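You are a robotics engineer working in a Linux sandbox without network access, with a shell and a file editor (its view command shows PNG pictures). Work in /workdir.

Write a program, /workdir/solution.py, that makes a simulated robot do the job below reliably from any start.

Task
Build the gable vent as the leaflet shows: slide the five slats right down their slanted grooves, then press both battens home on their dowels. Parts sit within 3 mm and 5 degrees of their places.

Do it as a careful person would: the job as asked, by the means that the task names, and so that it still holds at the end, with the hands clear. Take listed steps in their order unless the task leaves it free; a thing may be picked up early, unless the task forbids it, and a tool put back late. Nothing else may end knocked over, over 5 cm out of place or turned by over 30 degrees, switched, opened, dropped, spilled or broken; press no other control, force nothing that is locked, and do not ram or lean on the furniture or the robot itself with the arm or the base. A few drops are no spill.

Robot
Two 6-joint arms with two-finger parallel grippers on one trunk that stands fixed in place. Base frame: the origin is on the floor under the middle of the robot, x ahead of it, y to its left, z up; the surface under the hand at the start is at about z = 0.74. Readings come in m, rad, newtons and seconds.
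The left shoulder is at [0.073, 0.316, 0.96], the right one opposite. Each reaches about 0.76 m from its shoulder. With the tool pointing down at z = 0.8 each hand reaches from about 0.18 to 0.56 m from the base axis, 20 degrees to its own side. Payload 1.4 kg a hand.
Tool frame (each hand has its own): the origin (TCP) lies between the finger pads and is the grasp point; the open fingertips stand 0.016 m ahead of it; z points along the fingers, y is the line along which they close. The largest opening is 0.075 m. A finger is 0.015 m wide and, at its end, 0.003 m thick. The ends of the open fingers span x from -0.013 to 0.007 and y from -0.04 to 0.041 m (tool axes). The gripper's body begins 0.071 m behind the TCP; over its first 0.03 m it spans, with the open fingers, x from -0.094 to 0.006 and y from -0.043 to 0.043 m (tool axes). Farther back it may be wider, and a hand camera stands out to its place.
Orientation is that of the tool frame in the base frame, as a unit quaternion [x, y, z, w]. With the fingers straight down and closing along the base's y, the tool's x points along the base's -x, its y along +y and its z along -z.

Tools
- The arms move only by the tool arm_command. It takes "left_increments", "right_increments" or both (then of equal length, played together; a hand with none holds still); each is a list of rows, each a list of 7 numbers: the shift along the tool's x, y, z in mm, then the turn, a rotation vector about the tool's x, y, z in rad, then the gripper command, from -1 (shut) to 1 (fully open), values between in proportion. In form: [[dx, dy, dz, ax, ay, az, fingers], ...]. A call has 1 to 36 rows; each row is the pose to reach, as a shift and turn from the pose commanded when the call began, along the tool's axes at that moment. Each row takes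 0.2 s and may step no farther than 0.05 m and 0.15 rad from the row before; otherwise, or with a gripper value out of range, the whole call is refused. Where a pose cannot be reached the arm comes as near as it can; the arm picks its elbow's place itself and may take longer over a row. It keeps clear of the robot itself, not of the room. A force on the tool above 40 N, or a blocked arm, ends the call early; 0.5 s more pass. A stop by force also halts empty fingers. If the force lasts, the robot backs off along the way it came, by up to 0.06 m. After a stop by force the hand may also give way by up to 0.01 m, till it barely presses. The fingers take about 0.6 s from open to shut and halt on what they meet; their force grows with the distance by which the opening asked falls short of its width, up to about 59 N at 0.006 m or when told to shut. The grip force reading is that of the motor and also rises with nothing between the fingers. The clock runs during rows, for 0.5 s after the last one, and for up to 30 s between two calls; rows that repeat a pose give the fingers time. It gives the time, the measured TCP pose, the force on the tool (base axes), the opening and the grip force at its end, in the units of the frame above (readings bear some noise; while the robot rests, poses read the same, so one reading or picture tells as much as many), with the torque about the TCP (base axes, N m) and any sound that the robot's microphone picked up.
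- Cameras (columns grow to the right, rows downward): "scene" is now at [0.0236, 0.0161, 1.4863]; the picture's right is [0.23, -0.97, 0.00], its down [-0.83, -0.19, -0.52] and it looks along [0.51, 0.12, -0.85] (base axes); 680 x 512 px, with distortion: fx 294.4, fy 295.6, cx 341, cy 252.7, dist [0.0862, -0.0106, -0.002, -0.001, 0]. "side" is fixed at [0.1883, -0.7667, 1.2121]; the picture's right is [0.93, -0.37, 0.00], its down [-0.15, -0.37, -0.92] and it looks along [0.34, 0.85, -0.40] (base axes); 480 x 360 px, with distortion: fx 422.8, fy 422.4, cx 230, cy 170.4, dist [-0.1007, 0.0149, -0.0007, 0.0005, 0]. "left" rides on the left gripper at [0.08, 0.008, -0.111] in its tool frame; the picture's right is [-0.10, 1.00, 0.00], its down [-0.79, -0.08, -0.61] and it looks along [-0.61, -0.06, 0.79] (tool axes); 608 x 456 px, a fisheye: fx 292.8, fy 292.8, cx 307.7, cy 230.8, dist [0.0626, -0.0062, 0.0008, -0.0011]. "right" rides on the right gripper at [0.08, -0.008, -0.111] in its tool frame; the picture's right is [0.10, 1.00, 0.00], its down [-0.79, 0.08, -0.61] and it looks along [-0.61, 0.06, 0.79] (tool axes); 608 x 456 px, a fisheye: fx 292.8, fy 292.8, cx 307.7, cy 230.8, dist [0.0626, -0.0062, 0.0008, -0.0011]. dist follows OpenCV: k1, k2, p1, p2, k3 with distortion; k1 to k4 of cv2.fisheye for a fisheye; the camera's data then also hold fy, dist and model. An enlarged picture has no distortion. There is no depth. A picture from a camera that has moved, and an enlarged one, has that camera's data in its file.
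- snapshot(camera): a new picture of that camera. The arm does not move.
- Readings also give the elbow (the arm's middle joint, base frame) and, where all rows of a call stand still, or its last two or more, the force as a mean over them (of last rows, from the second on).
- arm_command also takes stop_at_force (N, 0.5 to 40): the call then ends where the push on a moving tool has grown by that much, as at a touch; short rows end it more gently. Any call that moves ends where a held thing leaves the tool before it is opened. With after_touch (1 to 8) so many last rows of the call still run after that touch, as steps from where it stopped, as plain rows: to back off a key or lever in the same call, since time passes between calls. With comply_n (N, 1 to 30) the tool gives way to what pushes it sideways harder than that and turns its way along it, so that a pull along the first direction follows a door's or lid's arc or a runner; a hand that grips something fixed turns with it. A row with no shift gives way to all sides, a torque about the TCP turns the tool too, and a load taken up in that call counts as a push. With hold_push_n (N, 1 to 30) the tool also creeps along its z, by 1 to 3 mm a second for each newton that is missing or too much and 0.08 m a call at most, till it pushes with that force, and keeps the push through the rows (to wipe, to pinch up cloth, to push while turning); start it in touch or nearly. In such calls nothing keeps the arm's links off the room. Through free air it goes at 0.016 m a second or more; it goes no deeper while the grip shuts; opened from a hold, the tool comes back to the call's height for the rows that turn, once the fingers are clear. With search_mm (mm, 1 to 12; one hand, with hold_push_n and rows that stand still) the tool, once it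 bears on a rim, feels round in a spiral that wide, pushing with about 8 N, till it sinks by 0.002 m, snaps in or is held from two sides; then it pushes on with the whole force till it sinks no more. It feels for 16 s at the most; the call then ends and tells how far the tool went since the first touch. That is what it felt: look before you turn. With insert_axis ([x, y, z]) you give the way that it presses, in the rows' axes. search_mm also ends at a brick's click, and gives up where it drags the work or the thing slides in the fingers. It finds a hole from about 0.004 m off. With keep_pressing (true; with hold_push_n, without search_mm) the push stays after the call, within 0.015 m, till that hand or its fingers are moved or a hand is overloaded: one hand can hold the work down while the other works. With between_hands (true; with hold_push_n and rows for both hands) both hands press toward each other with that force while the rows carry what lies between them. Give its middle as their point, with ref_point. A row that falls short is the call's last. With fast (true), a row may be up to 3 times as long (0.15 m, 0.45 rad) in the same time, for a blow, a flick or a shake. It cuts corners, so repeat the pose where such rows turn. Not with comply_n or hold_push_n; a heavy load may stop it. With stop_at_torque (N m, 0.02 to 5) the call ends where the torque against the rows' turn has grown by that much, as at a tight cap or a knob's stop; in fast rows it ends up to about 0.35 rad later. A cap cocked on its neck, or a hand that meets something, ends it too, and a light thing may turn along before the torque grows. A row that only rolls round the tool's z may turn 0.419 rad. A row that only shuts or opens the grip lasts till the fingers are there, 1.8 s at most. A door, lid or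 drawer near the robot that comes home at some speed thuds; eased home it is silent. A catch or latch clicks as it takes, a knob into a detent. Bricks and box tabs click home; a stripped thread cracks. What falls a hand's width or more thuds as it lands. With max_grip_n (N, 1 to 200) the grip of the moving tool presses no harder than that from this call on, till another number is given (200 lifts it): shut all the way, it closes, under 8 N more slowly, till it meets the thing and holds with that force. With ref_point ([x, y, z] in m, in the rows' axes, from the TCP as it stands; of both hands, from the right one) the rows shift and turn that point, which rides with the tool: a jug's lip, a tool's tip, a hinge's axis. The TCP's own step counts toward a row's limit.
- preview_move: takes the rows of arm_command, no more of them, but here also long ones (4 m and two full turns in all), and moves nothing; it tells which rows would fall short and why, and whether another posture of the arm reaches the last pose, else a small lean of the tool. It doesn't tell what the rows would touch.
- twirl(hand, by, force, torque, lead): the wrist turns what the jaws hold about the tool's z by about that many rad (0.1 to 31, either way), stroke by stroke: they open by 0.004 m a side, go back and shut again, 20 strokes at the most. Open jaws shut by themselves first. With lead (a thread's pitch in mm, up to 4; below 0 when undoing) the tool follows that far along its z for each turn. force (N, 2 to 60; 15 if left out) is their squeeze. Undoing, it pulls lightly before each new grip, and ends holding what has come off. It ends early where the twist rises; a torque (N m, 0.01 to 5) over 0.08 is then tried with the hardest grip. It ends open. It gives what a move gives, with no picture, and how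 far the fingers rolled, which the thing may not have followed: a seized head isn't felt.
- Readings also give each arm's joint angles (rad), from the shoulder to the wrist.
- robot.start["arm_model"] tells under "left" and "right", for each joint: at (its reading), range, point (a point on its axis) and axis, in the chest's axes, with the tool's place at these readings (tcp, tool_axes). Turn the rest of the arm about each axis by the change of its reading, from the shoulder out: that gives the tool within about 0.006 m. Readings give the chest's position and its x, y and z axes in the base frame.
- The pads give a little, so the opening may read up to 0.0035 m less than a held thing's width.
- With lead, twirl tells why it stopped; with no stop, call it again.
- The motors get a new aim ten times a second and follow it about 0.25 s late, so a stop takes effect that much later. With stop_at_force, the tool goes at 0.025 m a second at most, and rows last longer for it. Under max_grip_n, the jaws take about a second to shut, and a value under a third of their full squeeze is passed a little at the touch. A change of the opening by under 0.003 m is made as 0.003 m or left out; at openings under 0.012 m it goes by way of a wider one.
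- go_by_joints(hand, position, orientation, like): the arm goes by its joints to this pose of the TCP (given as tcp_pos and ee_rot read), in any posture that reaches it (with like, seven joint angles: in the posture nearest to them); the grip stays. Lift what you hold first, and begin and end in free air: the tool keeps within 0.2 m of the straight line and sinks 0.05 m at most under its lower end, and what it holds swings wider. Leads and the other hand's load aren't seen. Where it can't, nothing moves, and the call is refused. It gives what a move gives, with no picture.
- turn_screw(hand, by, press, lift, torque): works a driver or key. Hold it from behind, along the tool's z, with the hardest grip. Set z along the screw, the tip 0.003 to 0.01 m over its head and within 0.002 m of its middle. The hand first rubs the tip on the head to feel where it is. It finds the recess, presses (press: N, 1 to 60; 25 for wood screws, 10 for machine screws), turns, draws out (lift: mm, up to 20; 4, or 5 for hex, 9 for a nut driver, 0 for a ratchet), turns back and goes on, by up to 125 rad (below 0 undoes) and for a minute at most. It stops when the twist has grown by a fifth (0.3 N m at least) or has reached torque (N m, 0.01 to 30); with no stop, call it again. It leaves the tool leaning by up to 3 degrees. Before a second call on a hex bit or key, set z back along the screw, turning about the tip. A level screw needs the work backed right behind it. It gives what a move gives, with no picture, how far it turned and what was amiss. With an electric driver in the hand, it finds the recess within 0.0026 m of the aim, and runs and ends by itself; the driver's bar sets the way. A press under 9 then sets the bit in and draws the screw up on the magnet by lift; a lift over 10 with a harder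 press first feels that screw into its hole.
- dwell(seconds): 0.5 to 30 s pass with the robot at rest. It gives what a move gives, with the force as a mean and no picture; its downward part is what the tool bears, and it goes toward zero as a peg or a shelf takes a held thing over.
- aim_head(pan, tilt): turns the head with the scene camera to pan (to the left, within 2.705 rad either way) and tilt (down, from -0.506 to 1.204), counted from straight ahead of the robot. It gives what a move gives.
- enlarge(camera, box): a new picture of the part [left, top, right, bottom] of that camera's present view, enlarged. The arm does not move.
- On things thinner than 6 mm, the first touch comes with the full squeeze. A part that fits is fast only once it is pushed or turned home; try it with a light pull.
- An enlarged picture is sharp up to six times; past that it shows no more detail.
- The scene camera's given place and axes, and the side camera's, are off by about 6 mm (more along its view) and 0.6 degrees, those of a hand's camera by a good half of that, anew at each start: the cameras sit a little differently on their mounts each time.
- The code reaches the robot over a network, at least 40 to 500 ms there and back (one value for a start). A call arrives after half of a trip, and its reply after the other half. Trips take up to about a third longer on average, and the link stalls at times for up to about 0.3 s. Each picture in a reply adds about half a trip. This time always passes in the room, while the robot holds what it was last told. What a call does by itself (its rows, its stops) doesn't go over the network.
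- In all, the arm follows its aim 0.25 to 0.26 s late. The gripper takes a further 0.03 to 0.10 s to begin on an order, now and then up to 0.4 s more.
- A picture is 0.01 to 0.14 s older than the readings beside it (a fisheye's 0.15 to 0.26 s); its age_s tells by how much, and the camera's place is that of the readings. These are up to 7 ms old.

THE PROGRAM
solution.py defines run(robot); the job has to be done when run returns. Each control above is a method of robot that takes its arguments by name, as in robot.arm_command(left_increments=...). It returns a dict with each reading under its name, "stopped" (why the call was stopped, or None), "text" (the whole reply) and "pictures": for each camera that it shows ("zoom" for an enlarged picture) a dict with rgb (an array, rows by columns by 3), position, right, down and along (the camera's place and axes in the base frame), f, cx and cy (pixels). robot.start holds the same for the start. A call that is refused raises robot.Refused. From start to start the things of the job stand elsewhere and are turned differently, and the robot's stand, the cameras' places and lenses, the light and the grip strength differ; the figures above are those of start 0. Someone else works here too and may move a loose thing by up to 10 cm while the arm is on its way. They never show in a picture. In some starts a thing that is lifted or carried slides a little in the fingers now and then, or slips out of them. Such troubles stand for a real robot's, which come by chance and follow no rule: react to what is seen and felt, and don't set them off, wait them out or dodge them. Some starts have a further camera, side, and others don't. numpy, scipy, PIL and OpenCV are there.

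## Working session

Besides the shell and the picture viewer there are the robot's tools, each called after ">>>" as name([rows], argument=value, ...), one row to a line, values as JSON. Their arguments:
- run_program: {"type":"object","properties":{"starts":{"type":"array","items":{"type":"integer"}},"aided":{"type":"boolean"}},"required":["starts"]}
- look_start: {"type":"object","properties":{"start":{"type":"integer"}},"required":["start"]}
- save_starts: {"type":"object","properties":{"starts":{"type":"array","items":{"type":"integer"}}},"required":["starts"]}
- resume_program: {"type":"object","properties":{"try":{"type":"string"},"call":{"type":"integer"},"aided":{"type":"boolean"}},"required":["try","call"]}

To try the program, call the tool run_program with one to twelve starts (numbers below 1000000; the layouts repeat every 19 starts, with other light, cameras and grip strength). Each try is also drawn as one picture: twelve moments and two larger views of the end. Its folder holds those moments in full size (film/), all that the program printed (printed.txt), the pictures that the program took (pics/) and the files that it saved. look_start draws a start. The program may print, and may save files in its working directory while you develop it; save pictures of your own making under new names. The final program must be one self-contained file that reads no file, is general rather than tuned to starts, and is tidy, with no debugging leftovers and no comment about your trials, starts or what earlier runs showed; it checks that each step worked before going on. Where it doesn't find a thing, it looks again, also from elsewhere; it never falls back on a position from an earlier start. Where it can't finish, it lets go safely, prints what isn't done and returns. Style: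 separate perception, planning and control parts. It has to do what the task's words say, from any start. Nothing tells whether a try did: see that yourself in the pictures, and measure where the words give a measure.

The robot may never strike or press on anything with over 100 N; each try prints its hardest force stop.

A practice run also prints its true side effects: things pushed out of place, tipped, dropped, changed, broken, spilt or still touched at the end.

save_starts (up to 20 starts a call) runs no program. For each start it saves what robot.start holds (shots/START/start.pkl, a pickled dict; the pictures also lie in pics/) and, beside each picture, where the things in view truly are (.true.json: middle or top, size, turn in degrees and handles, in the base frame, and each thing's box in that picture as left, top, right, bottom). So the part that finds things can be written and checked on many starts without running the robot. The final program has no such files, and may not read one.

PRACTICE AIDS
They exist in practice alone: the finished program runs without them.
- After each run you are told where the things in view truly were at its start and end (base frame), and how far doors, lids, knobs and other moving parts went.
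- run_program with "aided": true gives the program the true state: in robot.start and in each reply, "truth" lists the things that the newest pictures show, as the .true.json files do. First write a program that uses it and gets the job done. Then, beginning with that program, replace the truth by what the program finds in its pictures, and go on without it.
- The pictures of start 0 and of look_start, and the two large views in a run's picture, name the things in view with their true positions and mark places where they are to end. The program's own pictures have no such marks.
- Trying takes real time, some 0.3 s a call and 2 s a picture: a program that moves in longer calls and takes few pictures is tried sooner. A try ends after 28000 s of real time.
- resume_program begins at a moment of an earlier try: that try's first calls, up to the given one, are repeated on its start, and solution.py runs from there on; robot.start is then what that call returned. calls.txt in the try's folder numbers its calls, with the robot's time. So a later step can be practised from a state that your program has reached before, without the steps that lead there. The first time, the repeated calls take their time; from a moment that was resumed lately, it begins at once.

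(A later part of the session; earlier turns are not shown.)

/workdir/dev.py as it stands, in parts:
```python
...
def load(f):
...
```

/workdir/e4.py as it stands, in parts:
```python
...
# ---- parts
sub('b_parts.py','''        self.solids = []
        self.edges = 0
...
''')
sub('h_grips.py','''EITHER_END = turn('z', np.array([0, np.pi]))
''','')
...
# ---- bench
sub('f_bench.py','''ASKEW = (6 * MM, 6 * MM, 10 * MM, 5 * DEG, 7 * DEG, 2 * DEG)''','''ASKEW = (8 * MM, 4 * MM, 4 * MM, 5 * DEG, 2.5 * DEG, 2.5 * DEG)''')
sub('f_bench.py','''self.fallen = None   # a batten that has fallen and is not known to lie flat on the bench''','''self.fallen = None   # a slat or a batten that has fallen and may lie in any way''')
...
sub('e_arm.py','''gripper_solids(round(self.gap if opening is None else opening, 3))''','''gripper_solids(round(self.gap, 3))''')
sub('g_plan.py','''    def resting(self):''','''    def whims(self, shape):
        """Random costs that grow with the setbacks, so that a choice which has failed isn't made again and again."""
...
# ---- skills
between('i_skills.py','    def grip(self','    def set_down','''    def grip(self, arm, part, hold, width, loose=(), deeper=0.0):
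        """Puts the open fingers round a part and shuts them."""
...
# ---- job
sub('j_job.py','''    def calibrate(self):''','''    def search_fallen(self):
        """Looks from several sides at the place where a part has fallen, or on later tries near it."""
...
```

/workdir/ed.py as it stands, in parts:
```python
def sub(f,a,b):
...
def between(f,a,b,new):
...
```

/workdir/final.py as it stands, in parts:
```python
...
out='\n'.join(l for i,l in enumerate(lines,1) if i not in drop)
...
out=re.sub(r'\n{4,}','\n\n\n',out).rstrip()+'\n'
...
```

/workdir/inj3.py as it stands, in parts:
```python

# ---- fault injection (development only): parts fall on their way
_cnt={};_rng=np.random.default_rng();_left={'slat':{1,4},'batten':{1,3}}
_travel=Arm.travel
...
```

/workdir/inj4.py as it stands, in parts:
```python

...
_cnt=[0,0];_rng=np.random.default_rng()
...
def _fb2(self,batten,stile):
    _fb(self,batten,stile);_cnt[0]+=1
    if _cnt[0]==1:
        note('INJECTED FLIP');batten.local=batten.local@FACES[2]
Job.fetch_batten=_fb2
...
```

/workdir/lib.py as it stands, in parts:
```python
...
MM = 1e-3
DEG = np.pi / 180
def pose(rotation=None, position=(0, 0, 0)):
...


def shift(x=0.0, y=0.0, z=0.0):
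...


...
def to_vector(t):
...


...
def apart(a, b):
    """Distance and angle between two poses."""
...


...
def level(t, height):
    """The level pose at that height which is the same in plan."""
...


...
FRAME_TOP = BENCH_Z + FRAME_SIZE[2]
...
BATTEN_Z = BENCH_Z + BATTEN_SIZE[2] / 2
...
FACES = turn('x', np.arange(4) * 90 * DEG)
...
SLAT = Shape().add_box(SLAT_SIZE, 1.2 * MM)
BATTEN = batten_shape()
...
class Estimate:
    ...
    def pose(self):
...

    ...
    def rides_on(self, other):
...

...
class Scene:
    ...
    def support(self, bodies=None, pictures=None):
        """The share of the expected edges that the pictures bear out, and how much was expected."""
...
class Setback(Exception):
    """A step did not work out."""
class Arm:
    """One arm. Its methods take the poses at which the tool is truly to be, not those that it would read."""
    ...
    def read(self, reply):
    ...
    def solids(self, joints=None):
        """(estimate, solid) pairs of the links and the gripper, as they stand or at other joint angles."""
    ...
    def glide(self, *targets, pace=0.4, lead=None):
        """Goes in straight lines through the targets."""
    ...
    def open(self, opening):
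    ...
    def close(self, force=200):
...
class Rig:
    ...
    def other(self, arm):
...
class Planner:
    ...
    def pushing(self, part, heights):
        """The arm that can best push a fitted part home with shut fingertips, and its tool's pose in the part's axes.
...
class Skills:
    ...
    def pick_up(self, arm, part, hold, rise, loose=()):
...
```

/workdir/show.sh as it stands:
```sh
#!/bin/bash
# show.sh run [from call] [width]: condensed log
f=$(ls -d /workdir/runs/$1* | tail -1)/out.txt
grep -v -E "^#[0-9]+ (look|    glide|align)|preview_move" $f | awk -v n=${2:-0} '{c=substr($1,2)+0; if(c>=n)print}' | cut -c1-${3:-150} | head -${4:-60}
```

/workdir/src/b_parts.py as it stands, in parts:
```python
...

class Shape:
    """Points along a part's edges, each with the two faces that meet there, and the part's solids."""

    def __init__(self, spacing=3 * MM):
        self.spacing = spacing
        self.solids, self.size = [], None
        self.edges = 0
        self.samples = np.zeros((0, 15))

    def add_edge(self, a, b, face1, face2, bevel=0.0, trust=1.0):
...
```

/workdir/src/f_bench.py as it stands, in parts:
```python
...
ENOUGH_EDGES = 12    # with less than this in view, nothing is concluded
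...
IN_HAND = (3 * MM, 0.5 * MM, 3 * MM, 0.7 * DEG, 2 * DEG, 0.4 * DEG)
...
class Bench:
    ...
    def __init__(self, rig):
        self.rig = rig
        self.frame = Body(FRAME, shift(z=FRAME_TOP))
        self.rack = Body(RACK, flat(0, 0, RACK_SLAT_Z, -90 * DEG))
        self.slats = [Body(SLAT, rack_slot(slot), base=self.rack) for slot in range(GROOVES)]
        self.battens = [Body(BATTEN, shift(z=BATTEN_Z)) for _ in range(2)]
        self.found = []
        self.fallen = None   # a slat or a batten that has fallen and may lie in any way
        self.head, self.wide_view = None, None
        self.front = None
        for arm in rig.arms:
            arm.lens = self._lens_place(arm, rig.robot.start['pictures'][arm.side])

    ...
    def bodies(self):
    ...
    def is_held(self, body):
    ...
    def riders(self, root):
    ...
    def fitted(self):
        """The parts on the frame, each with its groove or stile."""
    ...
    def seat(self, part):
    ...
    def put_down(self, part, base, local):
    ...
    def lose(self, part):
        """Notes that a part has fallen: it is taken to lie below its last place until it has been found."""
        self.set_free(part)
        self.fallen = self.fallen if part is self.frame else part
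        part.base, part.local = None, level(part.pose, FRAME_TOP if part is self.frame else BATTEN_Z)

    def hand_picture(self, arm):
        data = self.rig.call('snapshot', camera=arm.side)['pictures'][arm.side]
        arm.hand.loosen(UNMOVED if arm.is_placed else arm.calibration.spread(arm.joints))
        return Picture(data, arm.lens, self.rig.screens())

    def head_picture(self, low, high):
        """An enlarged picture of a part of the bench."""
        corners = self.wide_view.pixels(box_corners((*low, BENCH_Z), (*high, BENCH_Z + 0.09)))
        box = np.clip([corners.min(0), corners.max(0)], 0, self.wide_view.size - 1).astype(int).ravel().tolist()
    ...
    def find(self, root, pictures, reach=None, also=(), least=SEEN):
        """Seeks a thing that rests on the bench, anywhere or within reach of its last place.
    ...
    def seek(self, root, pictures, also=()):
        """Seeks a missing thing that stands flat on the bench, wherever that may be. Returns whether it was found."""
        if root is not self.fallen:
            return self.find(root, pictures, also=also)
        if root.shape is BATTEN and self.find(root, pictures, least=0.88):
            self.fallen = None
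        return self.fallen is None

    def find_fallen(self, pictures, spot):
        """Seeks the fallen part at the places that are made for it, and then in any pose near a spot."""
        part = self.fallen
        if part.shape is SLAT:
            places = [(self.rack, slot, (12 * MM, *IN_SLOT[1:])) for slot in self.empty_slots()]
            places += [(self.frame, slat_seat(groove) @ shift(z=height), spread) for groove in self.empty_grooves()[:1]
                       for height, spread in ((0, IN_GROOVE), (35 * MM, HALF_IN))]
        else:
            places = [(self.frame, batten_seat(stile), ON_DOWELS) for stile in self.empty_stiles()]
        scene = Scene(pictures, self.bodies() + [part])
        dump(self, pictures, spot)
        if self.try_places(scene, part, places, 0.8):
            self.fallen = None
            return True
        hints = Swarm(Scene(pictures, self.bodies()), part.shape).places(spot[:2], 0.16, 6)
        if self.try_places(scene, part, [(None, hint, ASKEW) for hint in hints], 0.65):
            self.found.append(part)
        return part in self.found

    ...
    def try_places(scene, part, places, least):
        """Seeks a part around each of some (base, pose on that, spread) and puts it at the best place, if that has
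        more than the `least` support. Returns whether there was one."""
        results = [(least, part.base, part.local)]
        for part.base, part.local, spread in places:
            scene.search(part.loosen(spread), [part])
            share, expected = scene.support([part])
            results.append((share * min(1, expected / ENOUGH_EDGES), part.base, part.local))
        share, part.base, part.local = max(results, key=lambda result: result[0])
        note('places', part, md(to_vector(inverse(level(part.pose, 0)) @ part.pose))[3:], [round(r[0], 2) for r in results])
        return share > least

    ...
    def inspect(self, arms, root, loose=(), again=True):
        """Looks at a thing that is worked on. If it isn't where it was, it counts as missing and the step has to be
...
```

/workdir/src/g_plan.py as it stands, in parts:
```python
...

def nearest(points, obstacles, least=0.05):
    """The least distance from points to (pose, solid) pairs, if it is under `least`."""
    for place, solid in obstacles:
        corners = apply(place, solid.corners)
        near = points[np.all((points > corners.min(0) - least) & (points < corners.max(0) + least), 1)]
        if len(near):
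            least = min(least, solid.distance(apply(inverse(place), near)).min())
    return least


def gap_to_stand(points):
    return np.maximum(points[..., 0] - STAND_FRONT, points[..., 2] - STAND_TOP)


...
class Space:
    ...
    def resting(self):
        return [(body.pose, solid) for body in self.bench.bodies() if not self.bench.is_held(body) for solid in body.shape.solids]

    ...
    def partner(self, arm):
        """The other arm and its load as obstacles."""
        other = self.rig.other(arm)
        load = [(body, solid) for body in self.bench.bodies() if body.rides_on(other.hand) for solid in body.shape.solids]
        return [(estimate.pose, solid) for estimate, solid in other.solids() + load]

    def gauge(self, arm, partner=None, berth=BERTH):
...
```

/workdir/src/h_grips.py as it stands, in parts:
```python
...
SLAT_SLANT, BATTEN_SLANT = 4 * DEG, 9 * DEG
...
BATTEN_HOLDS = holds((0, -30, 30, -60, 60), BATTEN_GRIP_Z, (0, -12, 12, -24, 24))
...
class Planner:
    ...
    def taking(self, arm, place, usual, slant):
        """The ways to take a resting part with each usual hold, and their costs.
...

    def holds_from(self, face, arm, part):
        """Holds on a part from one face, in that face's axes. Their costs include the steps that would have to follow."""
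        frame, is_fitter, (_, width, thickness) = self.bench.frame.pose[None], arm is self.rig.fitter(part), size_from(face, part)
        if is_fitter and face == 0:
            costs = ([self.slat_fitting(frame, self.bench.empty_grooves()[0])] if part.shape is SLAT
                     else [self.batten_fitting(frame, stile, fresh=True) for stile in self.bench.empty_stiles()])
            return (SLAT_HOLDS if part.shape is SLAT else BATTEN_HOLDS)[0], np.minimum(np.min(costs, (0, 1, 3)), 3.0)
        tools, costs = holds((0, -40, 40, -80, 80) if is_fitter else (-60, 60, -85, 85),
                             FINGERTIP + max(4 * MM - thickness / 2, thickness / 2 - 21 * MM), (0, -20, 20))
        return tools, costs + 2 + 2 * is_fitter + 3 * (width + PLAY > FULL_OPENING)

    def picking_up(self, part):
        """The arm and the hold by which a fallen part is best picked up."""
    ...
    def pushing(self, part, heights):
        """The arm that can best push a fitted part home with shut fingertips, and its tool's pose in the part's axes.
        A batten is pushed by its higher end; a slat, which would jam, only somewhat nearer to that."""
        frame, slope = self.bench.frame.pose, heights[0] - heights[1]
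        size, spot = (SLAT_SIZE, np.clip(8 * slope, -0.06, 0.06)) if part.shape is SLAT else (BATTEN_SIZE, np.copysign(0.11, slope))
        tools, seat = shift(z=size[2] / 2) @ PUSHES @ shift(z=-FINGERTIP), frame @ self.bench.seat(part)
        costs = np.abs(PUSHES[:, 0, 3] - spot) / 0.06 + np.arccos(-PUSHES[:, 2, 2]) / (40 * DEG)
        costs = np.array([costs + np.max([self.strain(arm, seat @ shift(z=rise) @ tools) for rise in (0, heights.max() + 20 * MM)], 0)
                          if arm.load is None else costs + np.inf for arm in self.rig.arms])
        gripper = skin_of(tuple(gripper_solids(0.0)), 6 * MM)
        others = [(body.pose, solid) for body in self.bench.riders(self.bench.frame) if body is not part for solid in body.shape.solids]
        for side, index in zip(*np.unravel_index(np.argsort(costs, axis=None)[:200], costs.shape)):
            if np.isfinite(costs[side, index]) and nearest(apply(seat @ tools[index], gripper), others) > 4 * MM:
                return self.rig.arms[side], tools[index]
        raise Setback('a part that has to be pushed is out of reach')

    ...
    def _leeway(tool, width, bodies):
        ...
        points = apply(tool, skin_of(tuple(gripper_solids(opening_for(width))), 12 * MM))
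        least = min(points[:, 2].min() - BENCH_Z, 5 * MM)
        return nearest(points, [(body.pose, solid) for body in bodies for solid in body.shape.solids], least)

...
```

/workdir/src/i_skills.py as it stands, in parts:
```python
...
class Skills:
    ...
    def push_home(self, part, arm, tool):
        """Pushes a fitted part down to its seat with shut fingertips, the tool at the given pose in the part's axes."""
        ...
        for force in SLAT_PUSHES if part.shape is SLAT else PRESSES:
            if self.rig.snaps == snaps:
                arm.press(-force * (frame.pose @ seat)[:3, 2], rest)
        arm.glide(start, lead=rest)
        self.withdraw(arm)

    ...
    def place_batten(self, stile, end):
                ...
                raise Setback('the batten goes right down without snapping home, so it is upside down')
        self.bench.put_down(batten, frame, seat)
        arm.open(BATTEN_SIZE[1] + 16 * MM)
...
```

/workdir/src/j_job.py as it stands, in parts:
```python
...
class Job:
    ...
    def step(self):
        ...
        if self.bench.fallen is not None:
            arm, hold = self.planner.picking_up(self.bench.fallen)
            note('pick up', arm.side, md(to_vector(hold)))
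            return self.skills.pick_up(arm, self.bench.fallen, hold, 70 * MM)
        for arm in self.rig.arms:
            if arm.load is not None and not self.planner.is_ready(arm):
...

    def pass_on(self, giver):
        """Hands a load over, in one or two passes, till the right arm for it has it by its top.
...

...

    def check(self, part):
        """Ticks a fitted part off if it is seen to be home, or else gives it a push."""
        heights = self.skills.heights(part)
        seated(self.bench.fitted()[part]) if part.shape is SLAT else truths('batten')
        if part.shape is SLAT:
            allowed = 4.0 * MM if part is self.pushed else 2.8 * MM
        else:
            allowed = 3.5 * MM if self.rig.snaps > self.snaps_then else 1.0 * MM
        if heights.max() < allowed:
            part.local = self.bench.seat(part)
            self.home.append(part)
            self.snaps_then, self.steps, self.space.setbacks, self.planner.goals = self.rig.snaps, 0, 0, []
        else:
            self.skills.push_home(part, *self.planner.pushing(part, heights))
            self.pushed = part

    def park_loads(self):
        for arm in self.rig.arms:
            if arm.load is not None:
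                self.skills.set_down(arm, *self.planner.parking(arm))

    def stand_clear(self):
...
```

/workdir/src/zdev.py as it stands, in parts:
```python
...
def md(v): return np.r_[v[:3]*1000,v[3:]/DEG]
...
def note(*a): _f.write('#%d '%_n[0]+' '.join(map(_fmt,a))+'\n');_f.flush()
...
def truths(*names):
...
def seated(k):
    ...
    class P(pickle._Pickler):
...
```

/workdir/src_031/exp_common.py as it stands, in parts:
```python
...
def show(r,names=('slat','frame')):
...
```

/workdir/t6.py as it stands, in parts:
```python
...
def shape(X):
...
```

>>> run_program(starts=[19,20,23], aided=true)

```text
start 19: the program ran to its end; ended at 491 s after 264 calls; force stops 0; side effects: none; picture: runs/034_start19/film.png
truly, at the start (base frame, m): vent frame middle [0.522, 0.093, 0.779], turned -77.0 degrees; cedar slat middle [0.367, 0.411, 0.787], turned -74.0 degrees; cedar slat middle [0.42, 0.426, 0.787], turned -74.0 degrees; cedar slat middle [0.473, 0.441, 0.787], turned -74.0 degrees; cedar slat middle [0.526, 0.455, 0.787], turned -74.0 degrees; cedar slat middle [0.579, 0.47, 0.787], turned -74.0 degrees; cedar batten middle [0.575, -0.129, 0.748], turned -80.0 degrees; cedar batten middle [0.543, -0.273, 0.748], turned 78.0 degrees; slat rack middle [0.473, 0.441, 0.757], turned -74.0 degrees
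truly, at the end (base frame, m): vent frame middle [0.459, -0.04, 0.779], turned -79.0 degrees; cedar slat middle [0.367, 0.411, 0.787], turned -74.0 degrees; cedar slat middle [0.42, 0.426, 0.787], turned -74.0 degrees; cedar slat middle [0.473, 0.441, 0.787], turned -74.0 degrees; cedar slat middle [0.526, 0.455, 0.787], turned -74.0 degrees; cedar slat middle [0.579, 0.47, 0.787], turned -74.0 degrees; cedar batten middle [0.435, 0.078, 0.812], turned 101.0 degrees; cedar batten middle [0.482, -0.157, 0.812], turned 101.0 degrees; slat rack middle [0.473, 0.441, 0.757], turned -74.0 degrees

start 20: the program ran to its end; ended at 303 s after 166 calls; force stops 0; side effects: none; picture: runs/034_start20/film.png
truly, at the start (base frame, m): vent frame middle [0.495, -0.068, 0.779], turned -82.0 degrees; cedar slat middle [0.443, 0.23, 0.787], turned -68.0 degrees; cedar slat middle [0.494, 0.251, 0.787], turned -68.0 degrees; cedar slat middle [0.545, 0.272, 0.787], turned -68.0 degrees; cedar slat middle [0.596, 0.293, 0.787], turned -68.0 degrees; cedar slat middle [0.647, 0.314, 0.787], turned -68.0 degrees; cedar batten middle [0.503, -0.286, 0.748], turned 81.0 degrees; cedar batten middle [0.498, -0.423, 0.748], turned -79.0 degrees; slat rack middle [0.545, 0.272, 0.757], turned -68.0 degrees
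truly, at the end (base frame, m): vent frame middle [0.494, -0.068, 0.779], turned -82.0 degrees; cedar slat middle [0.443, 0.23, 0.787], turned -68.0 degrees; cedar slat middle [0.494, 0.251, 0.787], turned -68.0 degrees; cedar slat middle [0.545, 0.272, 0.787], turned -68.0 degrees; cedar slat middle [0.596, 0.293, 0.787], turned -68.0 degrees; cedar slat middle [0.647, 0.314, 0.787], turned -68.0 degrees; cedar batten middle [0.511, -0.186, 0.812], turned 98.0 degrees; cedar batten middle [0.477, 0.051, 0.812], turned -82.0 degrees; slat rack middle [0.545, 0.272, 0.757], turned -68.0 degrees

start 23: the program ran to its end; ended at 515 s after 252 calls; force stops 0; side effects: none; picture: runs/034_start23/film.png
truly, at the start (base frame, m): vent frame middle [0.538, -0.012, 0.779], turned -88.0 degrees; cedar slat middle [0.378, 0.267, 0.787], turned -87.0 degrees; cedar slat middle [0.433, 0.27, 0.787], turned -87.0 degrees; cedar slat middle [0.488, 0.272, 0.787], turned -87.0 degrees; cedar slat middle [0.543, 0.275, 0.787], turned -87.0 degrees; cedar slat middle [0.598, 0.278, 0.787], turned -87.0 degrees; cedar batten middle [0.507, -0.222, 0.748], turned -86.0 degrees; cedar batten middle [0.522, -0.387, 0.748], turned 88.0 degrees; slat rack middle [0.488, 0.272, 0.757], turned -87.0 degrees
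truly, at the end (base frame, m): vent frame middle [0.492, -0.021, 0.779], turned -80.0 degrees; cedar slat middle [0.378, 0.267, 0.787], turned -87.0 degrees; cedar slat middle [0.433, 0.27, 0.787], turned -87.0 degrees; cedar slat middle [0.488, 0.272, 0.787], turned -87.0 degrees; cedar slat middle [0.543, 0.275, 0.787], turned -87.0 degrees; cedar slat middle [0.598, 0.278, 0.787], turned -87.0 degrees; cedar batten middle [0.513, -0.139, 0.812], turned -80.0 degrees; cedar batten middle [0.472, 0.097, 0.812], turned 100.0 degrees; slat rack middle [0.488, 0.272, 0.757], turned -87.0 degrees
```

```bash
cd /workdir; for s in 19 20 23; do echo "== $s"; n=$(grep -m1 INJECTED runs/034_start$s/out.txt | cut -d' ' -f1 | tr -d '#'); ./show.sh 034_start$s $n 130 300 | grep -v -E "survey|truth cedar slat|truth slat|truth vent|0.748\]|frame move|entered|press \[" | awk '/truth/&&p!~/handed|silent|heights/{next}{p=$0;print}' | head -34; done
```

```text
== 19
#45 INJECTED FLIP
#45 meeting right 4.99 (360,-100,940|0.0) [ -27.9    0.   -10.2  -37.6    0.  -176. ] [ 60.  -12.    0.    0.  127.3 127.3]
#65 handed
#65    truth cedar batten [0.356, -0.105, 0.938] -90 30
#65 meeting left 4.65 (420,100,940|90.0) [  60.5   -9.9    0.     0.1 -127.2 -127.2] [-60.   0.  13.   0. 156.   0.]
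#87 handed
#87    truth cedar batten [0.422, 0.103, 0.942] -87 89
#108   ! arm_command stopped in row 30 (right hand): the arm was blocked; the commanded pose is now the measured one
#112 silent [ 0.5 -0.2]
#112    truth cedar batten [0.548, -0.024, 0.812] 103 180
#113 SETBACK the batten goes right down without snapping home, so it is upside down
#123 meeting right 4.2 (420,-100,940|30.0) [ -57.     0.2   -8.1  -37.2    2.1 -176. ] [ 60.  -12.    0.    0.  127.3 127.3]
#139 handed
#139    truth cedar batten [0.416, -0.104, 0.935] 120 137
#139 meeting left 3.25 (420,-100,940|-150.0) [  60.1  -12.7    0.     0.3 -127.1 -127.1] [   0.     0.    13.  -176.1    0.    37.
#162 handed
#162    truth cedar batten [0.421, -0.103, 0.937] 120 31
#174 carried frame@(458,-43,804|-79.1)
#178 frame frame@(461,-37,804|-78.5)
#218   ! arm_command None heard: snap
#224 heights [ 0.4  0.5] 0.876 63.6
#224    truth cedar batten [0.435, 0.078, 0.812] 101 0
#224 take batten [   0.    0.   13.    0.  168.    0.]
#252   ! arm_command None heard: snap
#258 heights [-0.2 -0.7] 0.912 68
#258    truth cedar batten [0.435, 0.078, 0.812] 101 0
== 20
#29 INJECTED FLIP
#29 meeting right 5.42 (420,-100,940|0.0) [   2.4    0.    -9.8  -37.9    0.  -176. ] [ 60.  -12.    0.    0.  127.3 127.3]
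#49 handed
#49    truth cedar batten [0.42, -0.102, 0.936] 90 29
#49 meeting left 3.17 (360,0,940|-150.0) [ 61.4 -12.2   0.    0.1 127.3 127.3] [   0.     0.    13.  -179.     0.    18.8]
#71 handed
#71    truth cedar batten [0.336, 0.001, 0.944] 120 135
#97 silent [ 3.2  3.6]
#97    truth cedar batten [0.511, -0.186, 0.815] 98 180
#101 heights [ 0.3 -0.6] 0.894 67.7
#101    truth cedar batten [0.511, -0.186, 0.812] 98 180
#101 take batten [   0.    0.   13.    0.  156.    0.]
#152   ! arm_command None heard: snap
#158 heights [ 0.7  0.5] 0.843 73
#158    truth cedar batten [0.511, -0.186, 0.812] 98 180
== 23
#48 INJECTED FLIP
#48 meeting right 5.42 (360,-100,940|0.0) [ -56.7    0.   -10.   -37.7    0.  -176. ] [ 60.  -12.    0.    0.  127.3 127.3]
#66 handed
#66    truth cedar batten [0.352, -0.099, 0.939] -90 13
#66 meeting left 3.06 (360,0,940|-150.0) [ 60.2 -12.7   0.    0.2 127.2 127.2] [   0.     0.    13.  -179.     0.    18.8]
#90 handed
#90    truth cedar batten [0.362, 0.011, 0.938] -63 134
#130   ! arm_command stopped in row 24 (right hand): the arm was blocked; the commanded pose is now the measured one
#134 silent [-0.3  0.4]
#134    truth cedar batten [0.514, -0.138, 0.812] -80 180
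#135 SETBACK the batten goes right down without snapping home, so it is upside down
#144 meeting right 4.91 (420,0,940|-150.0) [ -1.3  -0.1  -4.7  -0.7 -11.4   0.2] [-60.  12.  -0.  90.  -0.   0.]
#160 handed
#160    truth cedar batten [0.413, 0.002, 0.936] -38 130
#160 meeting left 2.96 (360,0,940|30.0) [-61.6  11.6  -0.   90.   -0.4  -0.4] [   0.    0.   13.    0.  156.    0.]
#183 handed
#183    truth cedar batten [0.355, 0.01, 0.945] -64 60
#201   ! arm_command None heard: snap
#207 heights [ 0.4  0.3] 0.869 63.4
#207    truth cedar batten [0.513, -0.139, 0.812] -80 1
#207 take batten [-60.   0.  13.   0. 156.   0.]
#239   ! arm_command None heard: snap
#245 heights [ 0.5  0.4] 0.83 81.9
#245    truth cedar batten [0.513, -0.139, 0.812] -80 0
```

```bash
cd /workdir && python3 - <<'E'
from ed import *
between('i_skills.py',"        if self.rig.snaps == snaps:\n            self.bench.inspect(self.rig.arms, frame, [(batten, IN_HAND)])\n            note('silent'","        self.bench.put_down(batten, frame, seat)","")
sub('f_bench.py',"""        self.fallen = None   # a slat or a batten that has fallen and may lie in any way
""","""        self.fallen = None   # a slat or a batten that has fallen and may lie in any way
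        self.tumbled = []    # all that have fallen at some time: which of their faces is the top isn't known
""")
sub('f_bench.py',"""        self.fallen = self.fallen if part is self.frame else part
        part.base, part.local = None, level(part.pose, FRAME_TOP if part is self.frame else BATTEN_Z)
""","""        part.base, part.local = None, level(part.pose, FRAME_TOP if part is self.frame else BATTEN_Z)
        if part is not self.frame:
            self.fallen = part
            self.tumbled.append(part)

    def reject(self, part):
        \"\"\"Notes that a fitted part is upside down, and so has to be picked up like a fallen one.\"\"\"
        self.put_down(part, None, part.pose @ FACES[2])
        self.fallen = part
""")
between('j_job.py',"    def check(self, part):","    def park_loads",'''    def check(self, part):
        """Ticks a fitted part off if it is seen to be home, or else gives it a push.
        A batten that goes right down without snapping is upside down, and isn't fast."""
        heights, is_silent = self.skills.heights(part), self.rig.snaps == self.snaps_then
        seated(self.bench.fitted()[part]) if part.shape is SLAT else truths('batten')
        if part.shape is SLAT:
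            allowed = 4.0 * MM if part is self.pushed else 2.8 * MM
        else:
            allowed = 1.0 * MM if is_silent else 3.5 * MM
        if part.shape is BATTEN and is_silent and part in self.bench.tumbled and heights.mean() < 3.5 * MM:
            note('upside down')
            self.bench.reject(part)
        elif heights.max() < allowed:
            part.local = self.bench.seat(part)
            self.home.append(part)
            self.snaps_then, self.steps, self.space.setbacks, self.planner.goals = self.rig.snaps, 0, 0, []
        else:
            self.skills.push_home(part, *self.planner.pushing(part, heights))
            self.pushed = part

''')
E
sed -i "s/note('INJECTED FLIP');/note('INJECTED FLIP');self.bench.tumbled.append(batten);/" inj4.py
python3 - <<'E'
s=open('/workdir/inj4.py').read()
s+='''
_travel=Arm.travel;_n2=[0]
def _travel2(self,path):
    if self.load is not None and self.load.shape is BATTEN and _cnt[0]>=2 and _n2[0]<2 and 'fit_' in ''.join(f.name for f in __import__('traceback').extract_stack()):
        _n2[0]+=1
        u=_rng.uniform(.1,1.);k=int(u*len(path));P=[self.joints,*path];k=min(k,len(path)-1)
        _travel(self,list(path[:k])+[P[k]+(u*len(path)-k)*(P[k+1]-P[k])])
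        note('INJECTED DROP',u,self.load)
        self.open(self.gap+14*MM);load,self.load=self.load,None
        self.glide(self.pose@shift(z=-25*MM));self.close();self.load=load
        raise Setback('injected')
    return _travel(self,path)
Arm.travel=_travel2
'''
open('/workdir/inj4.py','w').write(s)
E
cat > rec.sh <<'E'
#!/bin/bash
# rec.sh run [lines] : the story of the recoveries
n=$(grep -m1 -E "INJECTED|SETBACK" runs/$1*/out.txt | cut -d' ' -f1 | tr -d '#'); echo "== $1"
./show.sh $1 $n ${3:-125} 900 | grep -v -E "survey|truth slat|truth vent|truth seat|frame move|press \[|take slat|take batten|carried|find frame|handed|\[0.8 [0-9. ]*\]$" | awk '/truth/&&!/ (180|17[0-9]|9[0-9]|8[0-9])$/{next}/entered/{next}{print}' | sed 's/ \[ *[-0-9. ]*\] \[ *[-0-9. ]*\]$//' | head -${2:-30}
E
chmod +x rec.sh; ./build.sh inj4.py
```

```text
(no output)
```

>>> run_program(starts=[20,24,26,29], aided=true)

```text
start 20: the program ran to its end; ended at 621 s after 333 calls; force stops 0; side effects: none; picture: runs/035_start20/film.png
truly, at the start (base frame, m): vent frame middle [0.495, -0.068, 0.779], turned -82.0 degrees; cedar slat middle [0.443, 0.23, 0.787], turned -68.0 degrees; cedar slat middle [0.494, 0.251, 0.787], turned -68.0 degrees; cedar slat middle [0.545, 0.272, 0.787], turned -68.0 degrees; cedar slat middle [0.596, 0.293, 0.787], turned -68.0 degrees; cedar slat middle [0.647, 0.314, 0.787], turned -68.0 degrees; cedar batten middle [0.503, -0.286, 0.748], turned 81.0 degrees; cedar batten middle [0.498, -0.423, 0.748], turned -79.0 degrees; slat rack middle [0.545, 0.272, 0.757], turned -68.0 degrees
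truly, at the end (base frame, m): vent frame middle [0.493, -0.071, 0.779], turned -82.0 degrees; cedar slat middle [0.443, 0.23, 0.787], turned -68.0 degrees; cedar slat middle [0.494, 0.251, 0.787], turned -68.0 degrees; cedar slat middle [0.545, 0.272, 0.787], turned -68.0 degrees; cedar slat middle [0.596, 0.293, 0.787], turned -68.0 degrees; cedar slat middle [0.647, 0.314, 0.787], turned -68.0 degrees; cedar batten middle [0.51, -0.189, 0.812], turned 98.0 degrees; cedar batten middle [0.477, 0.048, 0.812], turned -82.0 degrees; slat rack middle [0.545, 0.272, 0.757], turned -68.0 degrees

start 24: the program ran to its end; ended at 661 s after 340 calls; force stops 0; side effects: none; picture: runs/035_start24/film.png
truly, at the start (base frame, m): vent frame middle [0.485, 0.008, 0.779], turned -97.0 degrees; cedar slat middle [0.385, 0.301, 0.787], turned -81.0 degrees; cedar slat middle [0.44, 0.309, 0.787], turned -81.0 degrees; cedar slat middle [0.494, 0.318, 0.787], turned -81.0 degrees; cedar slat middle [0.548, 0.327, 0.787], turned -81.0 degrees; cedar slat middle [0.603, 0.336, 0.787], turned -81.0 degrees; cedar batten middle [0.563, -0.25, 0.748], turned -80.0 degrees; cedar batten middle [0.579, -0.357, 0.748], turned -90.0 degrees; slat rack middle [0.494, 0.318, 0.757], turned -81.0 degrees
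truly, at the end (base frame, m): vent frame middle [0.497, -0.071, 0.779], turned -80.0 degrees; cedar slat middle [0.385, 0.301, 0.787], turned -81.0 degrees; cedar slat middle [0.44, 0.309, 0.787], turned -81.0 degrees; cedar slat middle [0.494, 0.318, 0.787], turned -81.0 degrees; cedar slat middle [0.548, 0.327, 0.787], turned -81.0 degrees; cedar slat middle [0.603, 0.336, 0.787], turned -81.0 degrees; cedar batten middle [0.517, -0.19, 0.812], turned -80.0 degrees; cedar batten middle [0.475, 0.047, 0.812], turned -80.0 degrees; slat rack middle [0.494, 0.318, 0.757], turned -81.0 degrees

start 26: the program ran to its end; ended at 729 s after 319 calls; force stops 0; side effects: none; picture: runs/035_start26/film.png
truly, at the start (base frame, m): vent frame middle [0.522, 0.113, 0.779], turned -96.0 degrees; cedar slat middle [0.422, 0.407, 0.787], turned -69.0 degrees; cedar slat middle [0.474, 0.427, 0.787], turned -69.0 degrees; cedar slat middle [0.525, 0.447, 0.787], turned -69.0 degrees; cedar slat middle [0.576, 0.467, 0.787], turned -69.0 degrees; cedar slat middle [0.628, 0.487, 0.787], turned -69.0 degrees; cedar batten middle [0.528, -0.12, 0.748], turned -94.0 degrees; cedar batten middle [0.502, -0.29, 0.748], turned 116.0 degrees; slat rack middle [0.525, 0.447, 0.757], turned -69.0 degrees
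truly, at the end (base frame, m): vent frame middle [0.436, -0.047, 0.779], turned -89.0 degrees; cedar slat middle [0.422, 0.407, 0.787], turned -69.0 degrees; cedar slat middle [0.474, 0.427, 0.787], turned -69.0 degrees; cedar slat middle [0.525, 0.447, 0.787], turned -69.0 degrees; cedar slat middle [0.576, 0.467, 0.787], turned -69.0 degrees; cedar slat middle [0.628, 0.487, 0.787], turned -69.0 degrees; cedar batten middle [0.438, -0.167, 0.812], turned 91.0 degrees; cedar batten middle [0.434, 0.073, 0.812], turned 91.0 degrees; slat rack middle [0.525, 0.447, 0.757], turned -69.0 degrees

start 29: the program ran to its end; ended at 554 s after 296 calls; force stops 0; side effects: none; picture: runs/035_start29/film.png
truly, at the start (base frame, m): vent frame middle [0.514, 0.029, 0.779], turned 78.0 degrees; cedar slat middle [0.368, 0.317, 0.787], turned -59.0 degrees; cedar slat middle [0.415, 0.346, 0.787], turned -59.0 degrees; cedar slat middle [0.462, 0.374, 0.787], turned -59.0 degrees; cedar slat middle [0.51, 0.402, 0.787], turned -59.0 degrees; cedar slat middle [0.557, 0.43, 0.787], turned -59.0 degrees; cedar batten middle [0.457, -0.205, 0.748], turned -74.0 degrees; cedar batten middle [0.584, -0.376, 0.748], turned -91.0 degrees; slat rack middle [0.462, 0.374, 0.757], turned -59.0 degrees
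truly, at the end (base frame, m): vent frame middle [0.384, 0.024, 0.779], turned -180.0 degrees; cedar slat middle [0.368, 0.317, 0.787], turned -59.0 degrees; cedar slat middle [0.415, 0.346, 0.787], turned -59.0 degrees; cedar slat middle [0.462, 0.374, 0.787], turned -59.0 degrees; cedar slat middle [0.51, 0.402, 0.787], turned -59.0 degrees; cedar slat middle [0.557, 0.43, 0.787], turned -59.0 degrees; cedar batten middle [0.264, 0.023, 0.812], turned -180.0 degrees; cedar batten middle [0.678, -0.04, 0.748], turned 169.0 degrees; slat rack middle [0.462, 0.374, 0.757], turned -59.0 degrees
Not done: 0 of the slats and 1 of the battens are not home (a step is out of reach).
```

```bash
cd /workdir; for s in 20 24 26 29; do ./rec.sh 035_start$s 34 110; done
```

```text
== 035_start20
#29 INJECTED FLIP
#29 meeting right 5.42 (420,0,940|0.0) [   0.7    0.    -8.1  -37.2    0.  -176.1] [ 60.  -12.    0.    0.  12
#46 meeting left 3.21 (360,0,940|-150.0) [ 59.8 -11.6   0.    0.2 127.2 127.2] [   0.     0.    13.  -179.    
#100    truth cedar batten [0.51, -0.187, 0.812] 98 179
#111 heights [ 0.2 -0. ] 0.893 69
#111    truth cedar batten [0.511, -0.186, 0.812] 98 180
#111 upside down
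#111 pick up right [  0.   -0.  -13.   31.3   0.  177.3]
#120 meeting right 5.42 (480,-100,940|0.0) [  3.   -0.   -9.   31.9   0.  177.2] [ 60.  -12.    0.    0.  127.
#140 meeting left 3.16 (360,0,940|-150.0) [  59.5  -11.5    0.     0.  -127.3 -127.3] [   0.     0.    13.  -1
#189   ! arm_command None heard: snap
#195 heights [-0.3 -0.8] 0.899 69.6
#211 INJECTED DROP 0.55 batten0@(465,-196,986|12.5)
#212   ! arm_command None heard: thud
#214 SETBACK injected
#221 find batten0@(457,-196,748|12.1) 0.739 [0.74 0.43 0.36 0.37 0.48]
#237 places batten0@(468,-192,828|12.0)
#237 pick up right [  0.    0.   13.   -2.6 155.6 -12.2]
#248 INJECTED DROP 0.817 batten0@(492,7,870|7.9)
#251 SETBACK injected
#258 find batten0@(482,6,748|8.1) 0.641 [0.64 0.62 0.39 0.54 0.36]
#274 places batten0@(491,5,811|8.0)
#274 pick up right [-60.    0.   13.   -1.4 167.5 -13.2]
#320   ! arm_command None heard: snap
#326 heights [ 0.1  0.9] 0.885 67.8
== 035_start24
#49 INJECTED FLIP
#49 meeting right 5.42 (420,0,940|0.0) [   2.4    0.    -9.9  -37.2    0.  -176.1] [ 60.  -12.    0.    0.  12
#69 meeting left 3.07 (360,0,940|-150.0) [ 60.4 -12.3   0.    0.1 127.2 127.2] [   0.     0.    13.  -179.    
#115    truth cedar batten [0.516, -0.189, 0.812] -80 180
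#126 heights [ 0.3 -0.4] 0.887 63.7
#126    truth cedar batten [0.517, -0.189, 0.812] -80 180
#126 upside down
#126 pick up right [  0.   -0.  -13.   31.3   0.  177.3]
#136 meeting right 5.42 (420,-100,940|0.0) [  2.2  -0.   -9.9  31.3   0.  177.3] [ 60.  -12.    0.    0.  127.
#155 meeting left 3.06 (360,0,940|-150.0) [  60.7  -12.8    0.     0.2 -127.2 -127.2] [   0.     0.    13.  -1
#195   ! arm_command None heard: snap
#201 heights [ 0.6 -0.3] 0.878 69.2
#217 INJECTED DROP 0.83 batten0@(529,-82,900|9.0)
#220 SETBACK injected
#227 find batten0@(521,-82,748|8.8) 0.701 [0.57 0.7 0.5 0.67 0.42]
#241 places batten0@(528,-84,787|-170.8)
#241 pick up right [   0.     0.    13.  -176.1    0.    37.4]
#253 INJECTED DROP 0.803 batten0@(449,15,931|-166.0)
#254   ! arm_command None heard: thud
#256 SETBACK injected
#263 find batten0@(440,11,748|-166.2) 0.694 [0.69 0.69 0.49 0.61 0.41]
#280 places batten0@(451,3,786|12.2)
#280 pick up right [-60.   0.  13.   0. 156.   0.]
#326   ! arm_command None heard: snap
#333 heights [ 0.7  0.1] 0.823 75
== 035_start26
#47 INJECTED FLIP
#47 meeting right 5.42 (360,-100,940|30.0) [   1.9    0.   -10.2  -19.1    0.  -179. ] [ 60.  -12.    0.    0.
#66 meeting left 3.21 (360,0,940|-150.0) [ 59.9 -11.1   0.    0.  127.3 127.3] [   0.     0.    13.  -179.    
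#102    truth cedar batten [0.472, -0.04, 0.812] -100 180
#113 heights [ 0.7 -0.2] 0.906 69.1
#113    truth cedar batten [0.472, -0.04, 0.812] -100 180
#113 upside down
#113 pick up left [-60.   -0.  -13.   31.3   0.  177.3]
#125 meeting left 3.44 (480,0,1000|0.0) [-57.4  -0.  -10.3  31.4   0.  177.2] [   0.    0.   13.    0.  156.  
#141    truth cedar batten [0.475, -0.002, 1.003] -82 95
#181   ! arm_command None heard: snap
#187 heights [ 0.5 -0.7] 0.858 72.5
#204 frame frame@(441,-48,804|-89.4)
#218 INJECTED DROP 0.559 batten0@(466,-118,955|12.4)
#219   ! arm_command None heard: thud
#221 SETBACK injected
#228 find batten0@(457,-122,748|12.1) 0.739 [0.63 0.73 0.74 0.49 0.56]
#242 places batten0@(462,-108,786|6.4)
#242 pick up right [   0.    0.   13.    0.  156.    0.]
#254 INJECTED DROP 0.378 batten0@(471,-34,860|4.4)
#257 SETBACK injected
#264 find batten0@(461,-33,748|4.2) 0.81 [0.71 0.79 0.62 0.81 0.58]
#278 places batten0@(471,-35,787|4.5)
#278 pick up right [-30.   0.  13.   0. 156.   0.]
#306   ! arm_command None heard: snap
#312 heights [ 0.5  1.4] 0.837 71.2
== 035_start29
#54 INJECTED FLIP
#54 meeting right 5.67 (360,-100,940|-30.0) [  0.4   0.   -9.   -0.1  -0.  180. ] [-85.  -12.    0.    0.  127
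#70 meeting left 3.32 (360,-100,940|-150.0) [ -85.6  -12.2    0.     0.1 -127.2 -127.2] [   0.     0.    13.  
#107 shifted
#107    truth cedar batten [0.264, 0.024, 0.812] 0 179
#118 heights [ 0.3  0.4] 0.865 59.6
#118    truth cedar batten [0.264, 0.023, 0.812] 1 180
#118 upside down
#118 pick up left [-60.  -0. -13.   0.   0. 180.]
#129 meeting left 3.88 (420,-100,940|180.0) [-60.1  -0.   -8.9   0.2   0.  180. ] [   0.     0.    13.  -176.1
#150    truth cedar batten [0.414, -0.101, 0.94] -4 91
#176   ! arm_command None heard: snap
#182 heights [-0.3  0.2] 0.875 59.4
#193 INJECTED DROP 0.188 batten0@(573,-371,856|1.7)
#194   ! arm_command None heard: thud
#196 SETBACK injected
#204 find batten0@(575,-368,748|-1.1) 0.965 [0.97 0.7 0.58 0.52 0.57]
#216 INJECTED DROP 0.961 batten0@(518,-1,861|84.9)
#219 SETBACK injected
#226 find batten0@(675,-37,748|79.4) 0.97 [0.97 0.78 0.75 0.68 0.67]
#226 SETBACK a step is out of reach
#232 SETBACK a step is out of reach
#238 SETBACK a step is out of reach
#244 SETBACK a step is out of reach
#250 SETBACK a step is out of reach
#256 SETBACK a step is out of reach
#262 SETBACK a step is out of reach
#268 SETBACK a step is out of reach
#274 SETBACK a step is out of reach
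#280 SETBACK a step is out of reach
#286 SETBACK a step is out of reach
```

```bash
cd /workdir && python3 - <<'E'
from ed import *
between('f_bench.py',"        if root.shape is BATTEN and self.find(root, pictures, least=0.88):","    def find_fallen","""        return root.shape is BATTEN and self.find(root, pictures, least=0.88)

""")
sub('f_bench.py',"""            share, expected = scene.support([part])
            results.append((share * min(1, expected / ENOUGH_EDGES), part.base, part.local))
""","""            share, expected = scene.support([part])
            if nearest(part.pose[None, :3, 3], solids_of(body for body in scene.bodies if body is not part)) > 2 * MM:
                results.append((share * min(1, expected / ENOUGH_EDGES), part.base, part.local))
""")
s=open('src/g_plan.py').read()
i=s.index("def nearest(");j=s.index("def gap_to_stand")
near=s[i:j];open('src/g_plan.py','w').write(s[:i]+s[j:])
sub('b_parts.py',"class Shape:\n",near+'''def solids_of(bodies):
    return [(body.pose, solid) for body in bodies for solid in body.shape.solids]


class Shape:
''')
sub('g_plan.py',"return [(body.pose, solid) for body in self.bench.bodies() if not self.bench.is_held(body) for solid in body.shape.solids]","return solids_of(body for body in self.bench.bodies() if not self.bench.is_held(body))")
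sub('g_plan.py',"""        load = [(body, solid) for body in self.bench.bodies() if body.rides_on(other.hand) for solid in body.shape.solids]
        return [(estimate.pose, solid) for estimate, solid in other.solids() + load]
""","""        load = solids_of(body for body in self.bench.bodies() if body.rides_on(other.hand))
        return [(estimate.pose, solid) for estimate, solid in other.solids()] + load
""")
sub('h_grips.py',"others = [(body.pose, solid) for body in self.bench.riders(self.bench.frame) if body is not part for solid in body.shape.solids]","others = solids_of(body for body in self.bench.riders(self.bench.frame) if body is not part)")
sub('h_grips.py',"return nearest(points, [(body.pose, solid) for body in bodies for solid in body.shape.solids], least)","return nearest(points, solids_of(bodies), least)")
sub('h_grips.py','''    def holds_from(self, face, arm, part):''','''    def lies_as_usual(self, part):
        """Whether a fallen part is a batten that lies flat on the bench, where its arm reaches it."""
        distance, angle = apart(part.pose, level(part.pose, BATTEN_Z))
        return (part.shape is BATTEN and distance < 5 * MM and angle < 3 * DEG
                and np.isfinite(self.taking(self.rig.right, part.pose, BATTEN_HOLDS, BATTEN_SLANT)[1]).any())

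    def holds_from(self, face, arm, part):''')
sub('j_job.py',"""            arm, hold = self.planner.picking_up(self.bench.fallen)
            note('pick up', arm.side, md(to_vector(hold)))
            return self.skills.pick_up(arm, self.bench.fallen, hold, 70 * MM)
""","""            return self.retrieve(self.bench.fallen)
""")
sub('j_job.py','''    def pass_on(self, giver):''','''    def retrieve(self, part):
        if self.planner.lies_as_usual(part):
            part.local, self.bench.fallen = level(part.pose, BATTEN_Z), None
        else:
            arm, hold = self.planner.picking_up(part)
            note('pick up', arm.side, md(to_vector(hold)))
            self.skills.pick_up(arm, part, hold, 70 * MM)

    def pass_on(self, giver):''')
E
sed -i "s/_left={'slat':{1,4},'batten':{1,3}}/_left={'slat':{1,4},'batten':{}}/" inj3.py; ./build.sh inj3.py
```

```text
(no output)
```

>>> run_program(starts=[19,20,21,23], aided=true)

```text
start 19: the program ran to its end; ended at 1119 s after 586 calls; force stops 0; side effects: none; picture: runs/036_start19/film.png
truly, at the start (base frame, m): vent frame middle [0.522, 0.093, 0.779], turned -77.0 degrees; cedar slat middle [0.367, 0.411, 0.787], turned -74.0 degrees; cedar slat middle [0.42, 0.426, 0.787], turned -74.0 degrees; cedar slat middle [0.473, 0.441, 0.787], turned -74.0 degrees; cedar slat middle [0.526, 0.455, 0.787], turned -74.0 degrees; cedar slat middle [0.579, 0.47, 0.787], turned -74.0 degrees; cedar batten middle [0.575, -0.129, 0.748], turned -80.0 degrees; cedar batten middle [0.543, -0.273, 0.748], turned 78.0 degrees; slat rack middle [0.473, 0.441, 0.757], turned -74.0 degrees
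truly, at the end (base frame, m): vent frame middle [0.455, -0.033, 0.779], turned -78.0 degrees; cedar slat middle [0.373, -0.049, 0.774], turned -78.0 degrees; cedar slat middle [0.418, -0.04, 0.774], turned -78.0 degrees; cedar slat middle [0.463, -0.03, 0.774], turned 102.0 degrees; cedar slat middle [0.508, -0.021, 0.774], turned -78.0 degrees; cedar slat middle [0.553, -0.012, 0.774], turned 102.0 degrees; cedar batten middle [0.479, -0.15, 0.812], turned -78.0 degrees; cedar batten middle [0.43, 0.085, 0.812], turned 102.0 degrees; slat rack middle [0.477, 0.442, 0.757], turned -75.0 degrees

start 20: the program ran to its end; ended at 602 s after 284 calls; force stops 0; side effects: none; picture: runs/036_start20/film.png
truly, at the start (base frame, m): vent frame middle [0.495, -0.068, 0.779], turned -82.0 degrees; cedar slat middle [0.443, 0.23, 0.787], turned -68.0 degrees; cedar slat middle [0.494, 0.251, 0.787], turned -68.0 degrees; cedar slat middle [0.545, 0.272, 0.787], turned -68.0 degrees; cedar slat middle [0.596, 0.293, 0.787], turned -68.0 degrees; cedar slat middle [0.647, 0.314, 0.787], turned -68.0 degrees; cedar batten middle [0.503, -0.286, 0.748], turned 81.0 degrees; cedar batten middle [0.498, -0.423, 0.748], turned -79.0 degrees; slat rack middle [0.545, 0.272, 0.757], turned -68.0 degrees
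truly, at the end (base frame, m): vent frame middle [0.495, -0.068, 0.779], turned -82.0 degrees; cedar slat middle [0.443, 0.231, 0.787], turned -68.0 degrees; cedar slat middle [0.493, 0.25, 0.787], turned -68.0 degrees; cedar slat middle [0.545, 0.271, 0.787], turned -68.0 degrees; cedar slat middle [0.597, 0.291, 0.787], turned -68.0 degrees; cedar slat middle [0.66, 0.067, 0.801], turned -173.0 degrees; cedar batten middle [0.503, -0.286, 0.748], turned 81.0 degrees; cedar batten middle [0.498, -0.423, 0.748], turned -79.0 degrees; slat rack middle [0.545, 0.271, 0.757], turned -68.0 degrees
Not done: 5 of the slats and 2 of the battens are not home (a fallen part is not to be found).

start 21: the program ran to its end; ended at 1282 s after 580 calls; force stops 0; side effects: vent slat5 was dropped, not set down; vent slat4 was dropped, not set down; picture: runs/036_start21/film.png
truly, at the start (base frame, m): vent frame middle [0.506, -0.095, 0.779], turned -89.0 degrees; cedar slat middle [0.418, 0.329, 0.787], turned -118.0 degrees; cedar slat middle [0.467, 0.304, 0.787], turned -118.0 degrees; cedar slat middle [0.515, 0.278, 0.787], turned -118.0 degrees; cedar slat middle [0.564, 0.253, 0.787], turned -118.0 degrees; cedar slat middle [0.613, 0.228, 0.787], turned -118.0 degrees; cedar batten middle [0.504, -0.265, 0.748], turned -92.0 degrees; cedar batten middle [0.538, -0.353, 0.748], turned 82.0 degrees; slat rack middle [0.515, 0.278, 0.757], turned -118.0 degrees
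truly, at the end (base frame, m): vent frame middle [0.494, -0.079, 0.779], turned -89.0 degrees; cedar slat middle [0.411, -0.08, 0.774], turned 91.0 degrees; cedar slat middle [0.457, -0.079, 0.774], turned 91.0 degrees; cedar slat middle [0.503, -0.079, 0.774], turned 91.0 degrees; cedar slat middle [0.549, -0.079, 0.774], turned 91.0 degrees; cedar slat middle [0.595, -0.078, 0.774], turned 91.0 degrees; cedar batten middle [0.496, -0.199, 0.812], turned -89.0 degrees; cedar batten middle [0.492, 0.041, 0.812], turned 91.0 degrees; slat rack middle [0.525, 0.28, 0.757], turned -117.0 degrees

start 23: the program ran to its end; ended at 872 s after 422 calls; force stops 0; side effects: none; picture: runs/036_start23/film.png
truly, at the start (base frame, m): vent frame middle [0.538, -0.012, 0.779], turned -88.0 degrees; cedar slat middle [0.378, 0.267, 0.787], turned -87.0 degrees; cedar slat middle [0.433, 0.27, 0.787], turned -87.0 degrees; cedar slat middle [0.488, 0.272, 0.787], turned -87.0 degrees; cedar slat middle [0.543, 0.275, 0.787], turned -87.0 degrees; cedar slat middle [0.598, 0.278, 0.787], turned -87.0 degrees; cedar batten middle [0.507, -0.222, 0.748], turned -86.0 degrees; cedar batten middle [0.522, -0.387, 0.748], turned 88.0 degrees; slat rack middle [0.488, 0.272, 0.757], turned -87.0 degrees
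truly, at the end (base frame, m): vent frame middle [0.495, -0.039, 0.779], turned -80.0 degrees; cedar slat middle [0.412, -0.054, 0.774], turned -80.0 degrees; cedar slat middle [0.458, -0.046, 0.774], turned -80.0 degrees; cedar slat middle [0.503, -0.037, 0.774], turned -80.0 degrees; cedar slat middle [0.548, -0.029, 0.774], turned -80.0 degrees; cedar slat middle [0.593, -0.021, 0.774], turned 100.0 degrees; cedar batten middle [0.515, -0.158, 0.812], turned -80.0 degrees; cedar batten middle [0.473, 0.079, 0.812], turned 100.0 degrees; slat rack middle [0.487, 0.274, 0.757], turned -87.0 degrees
```

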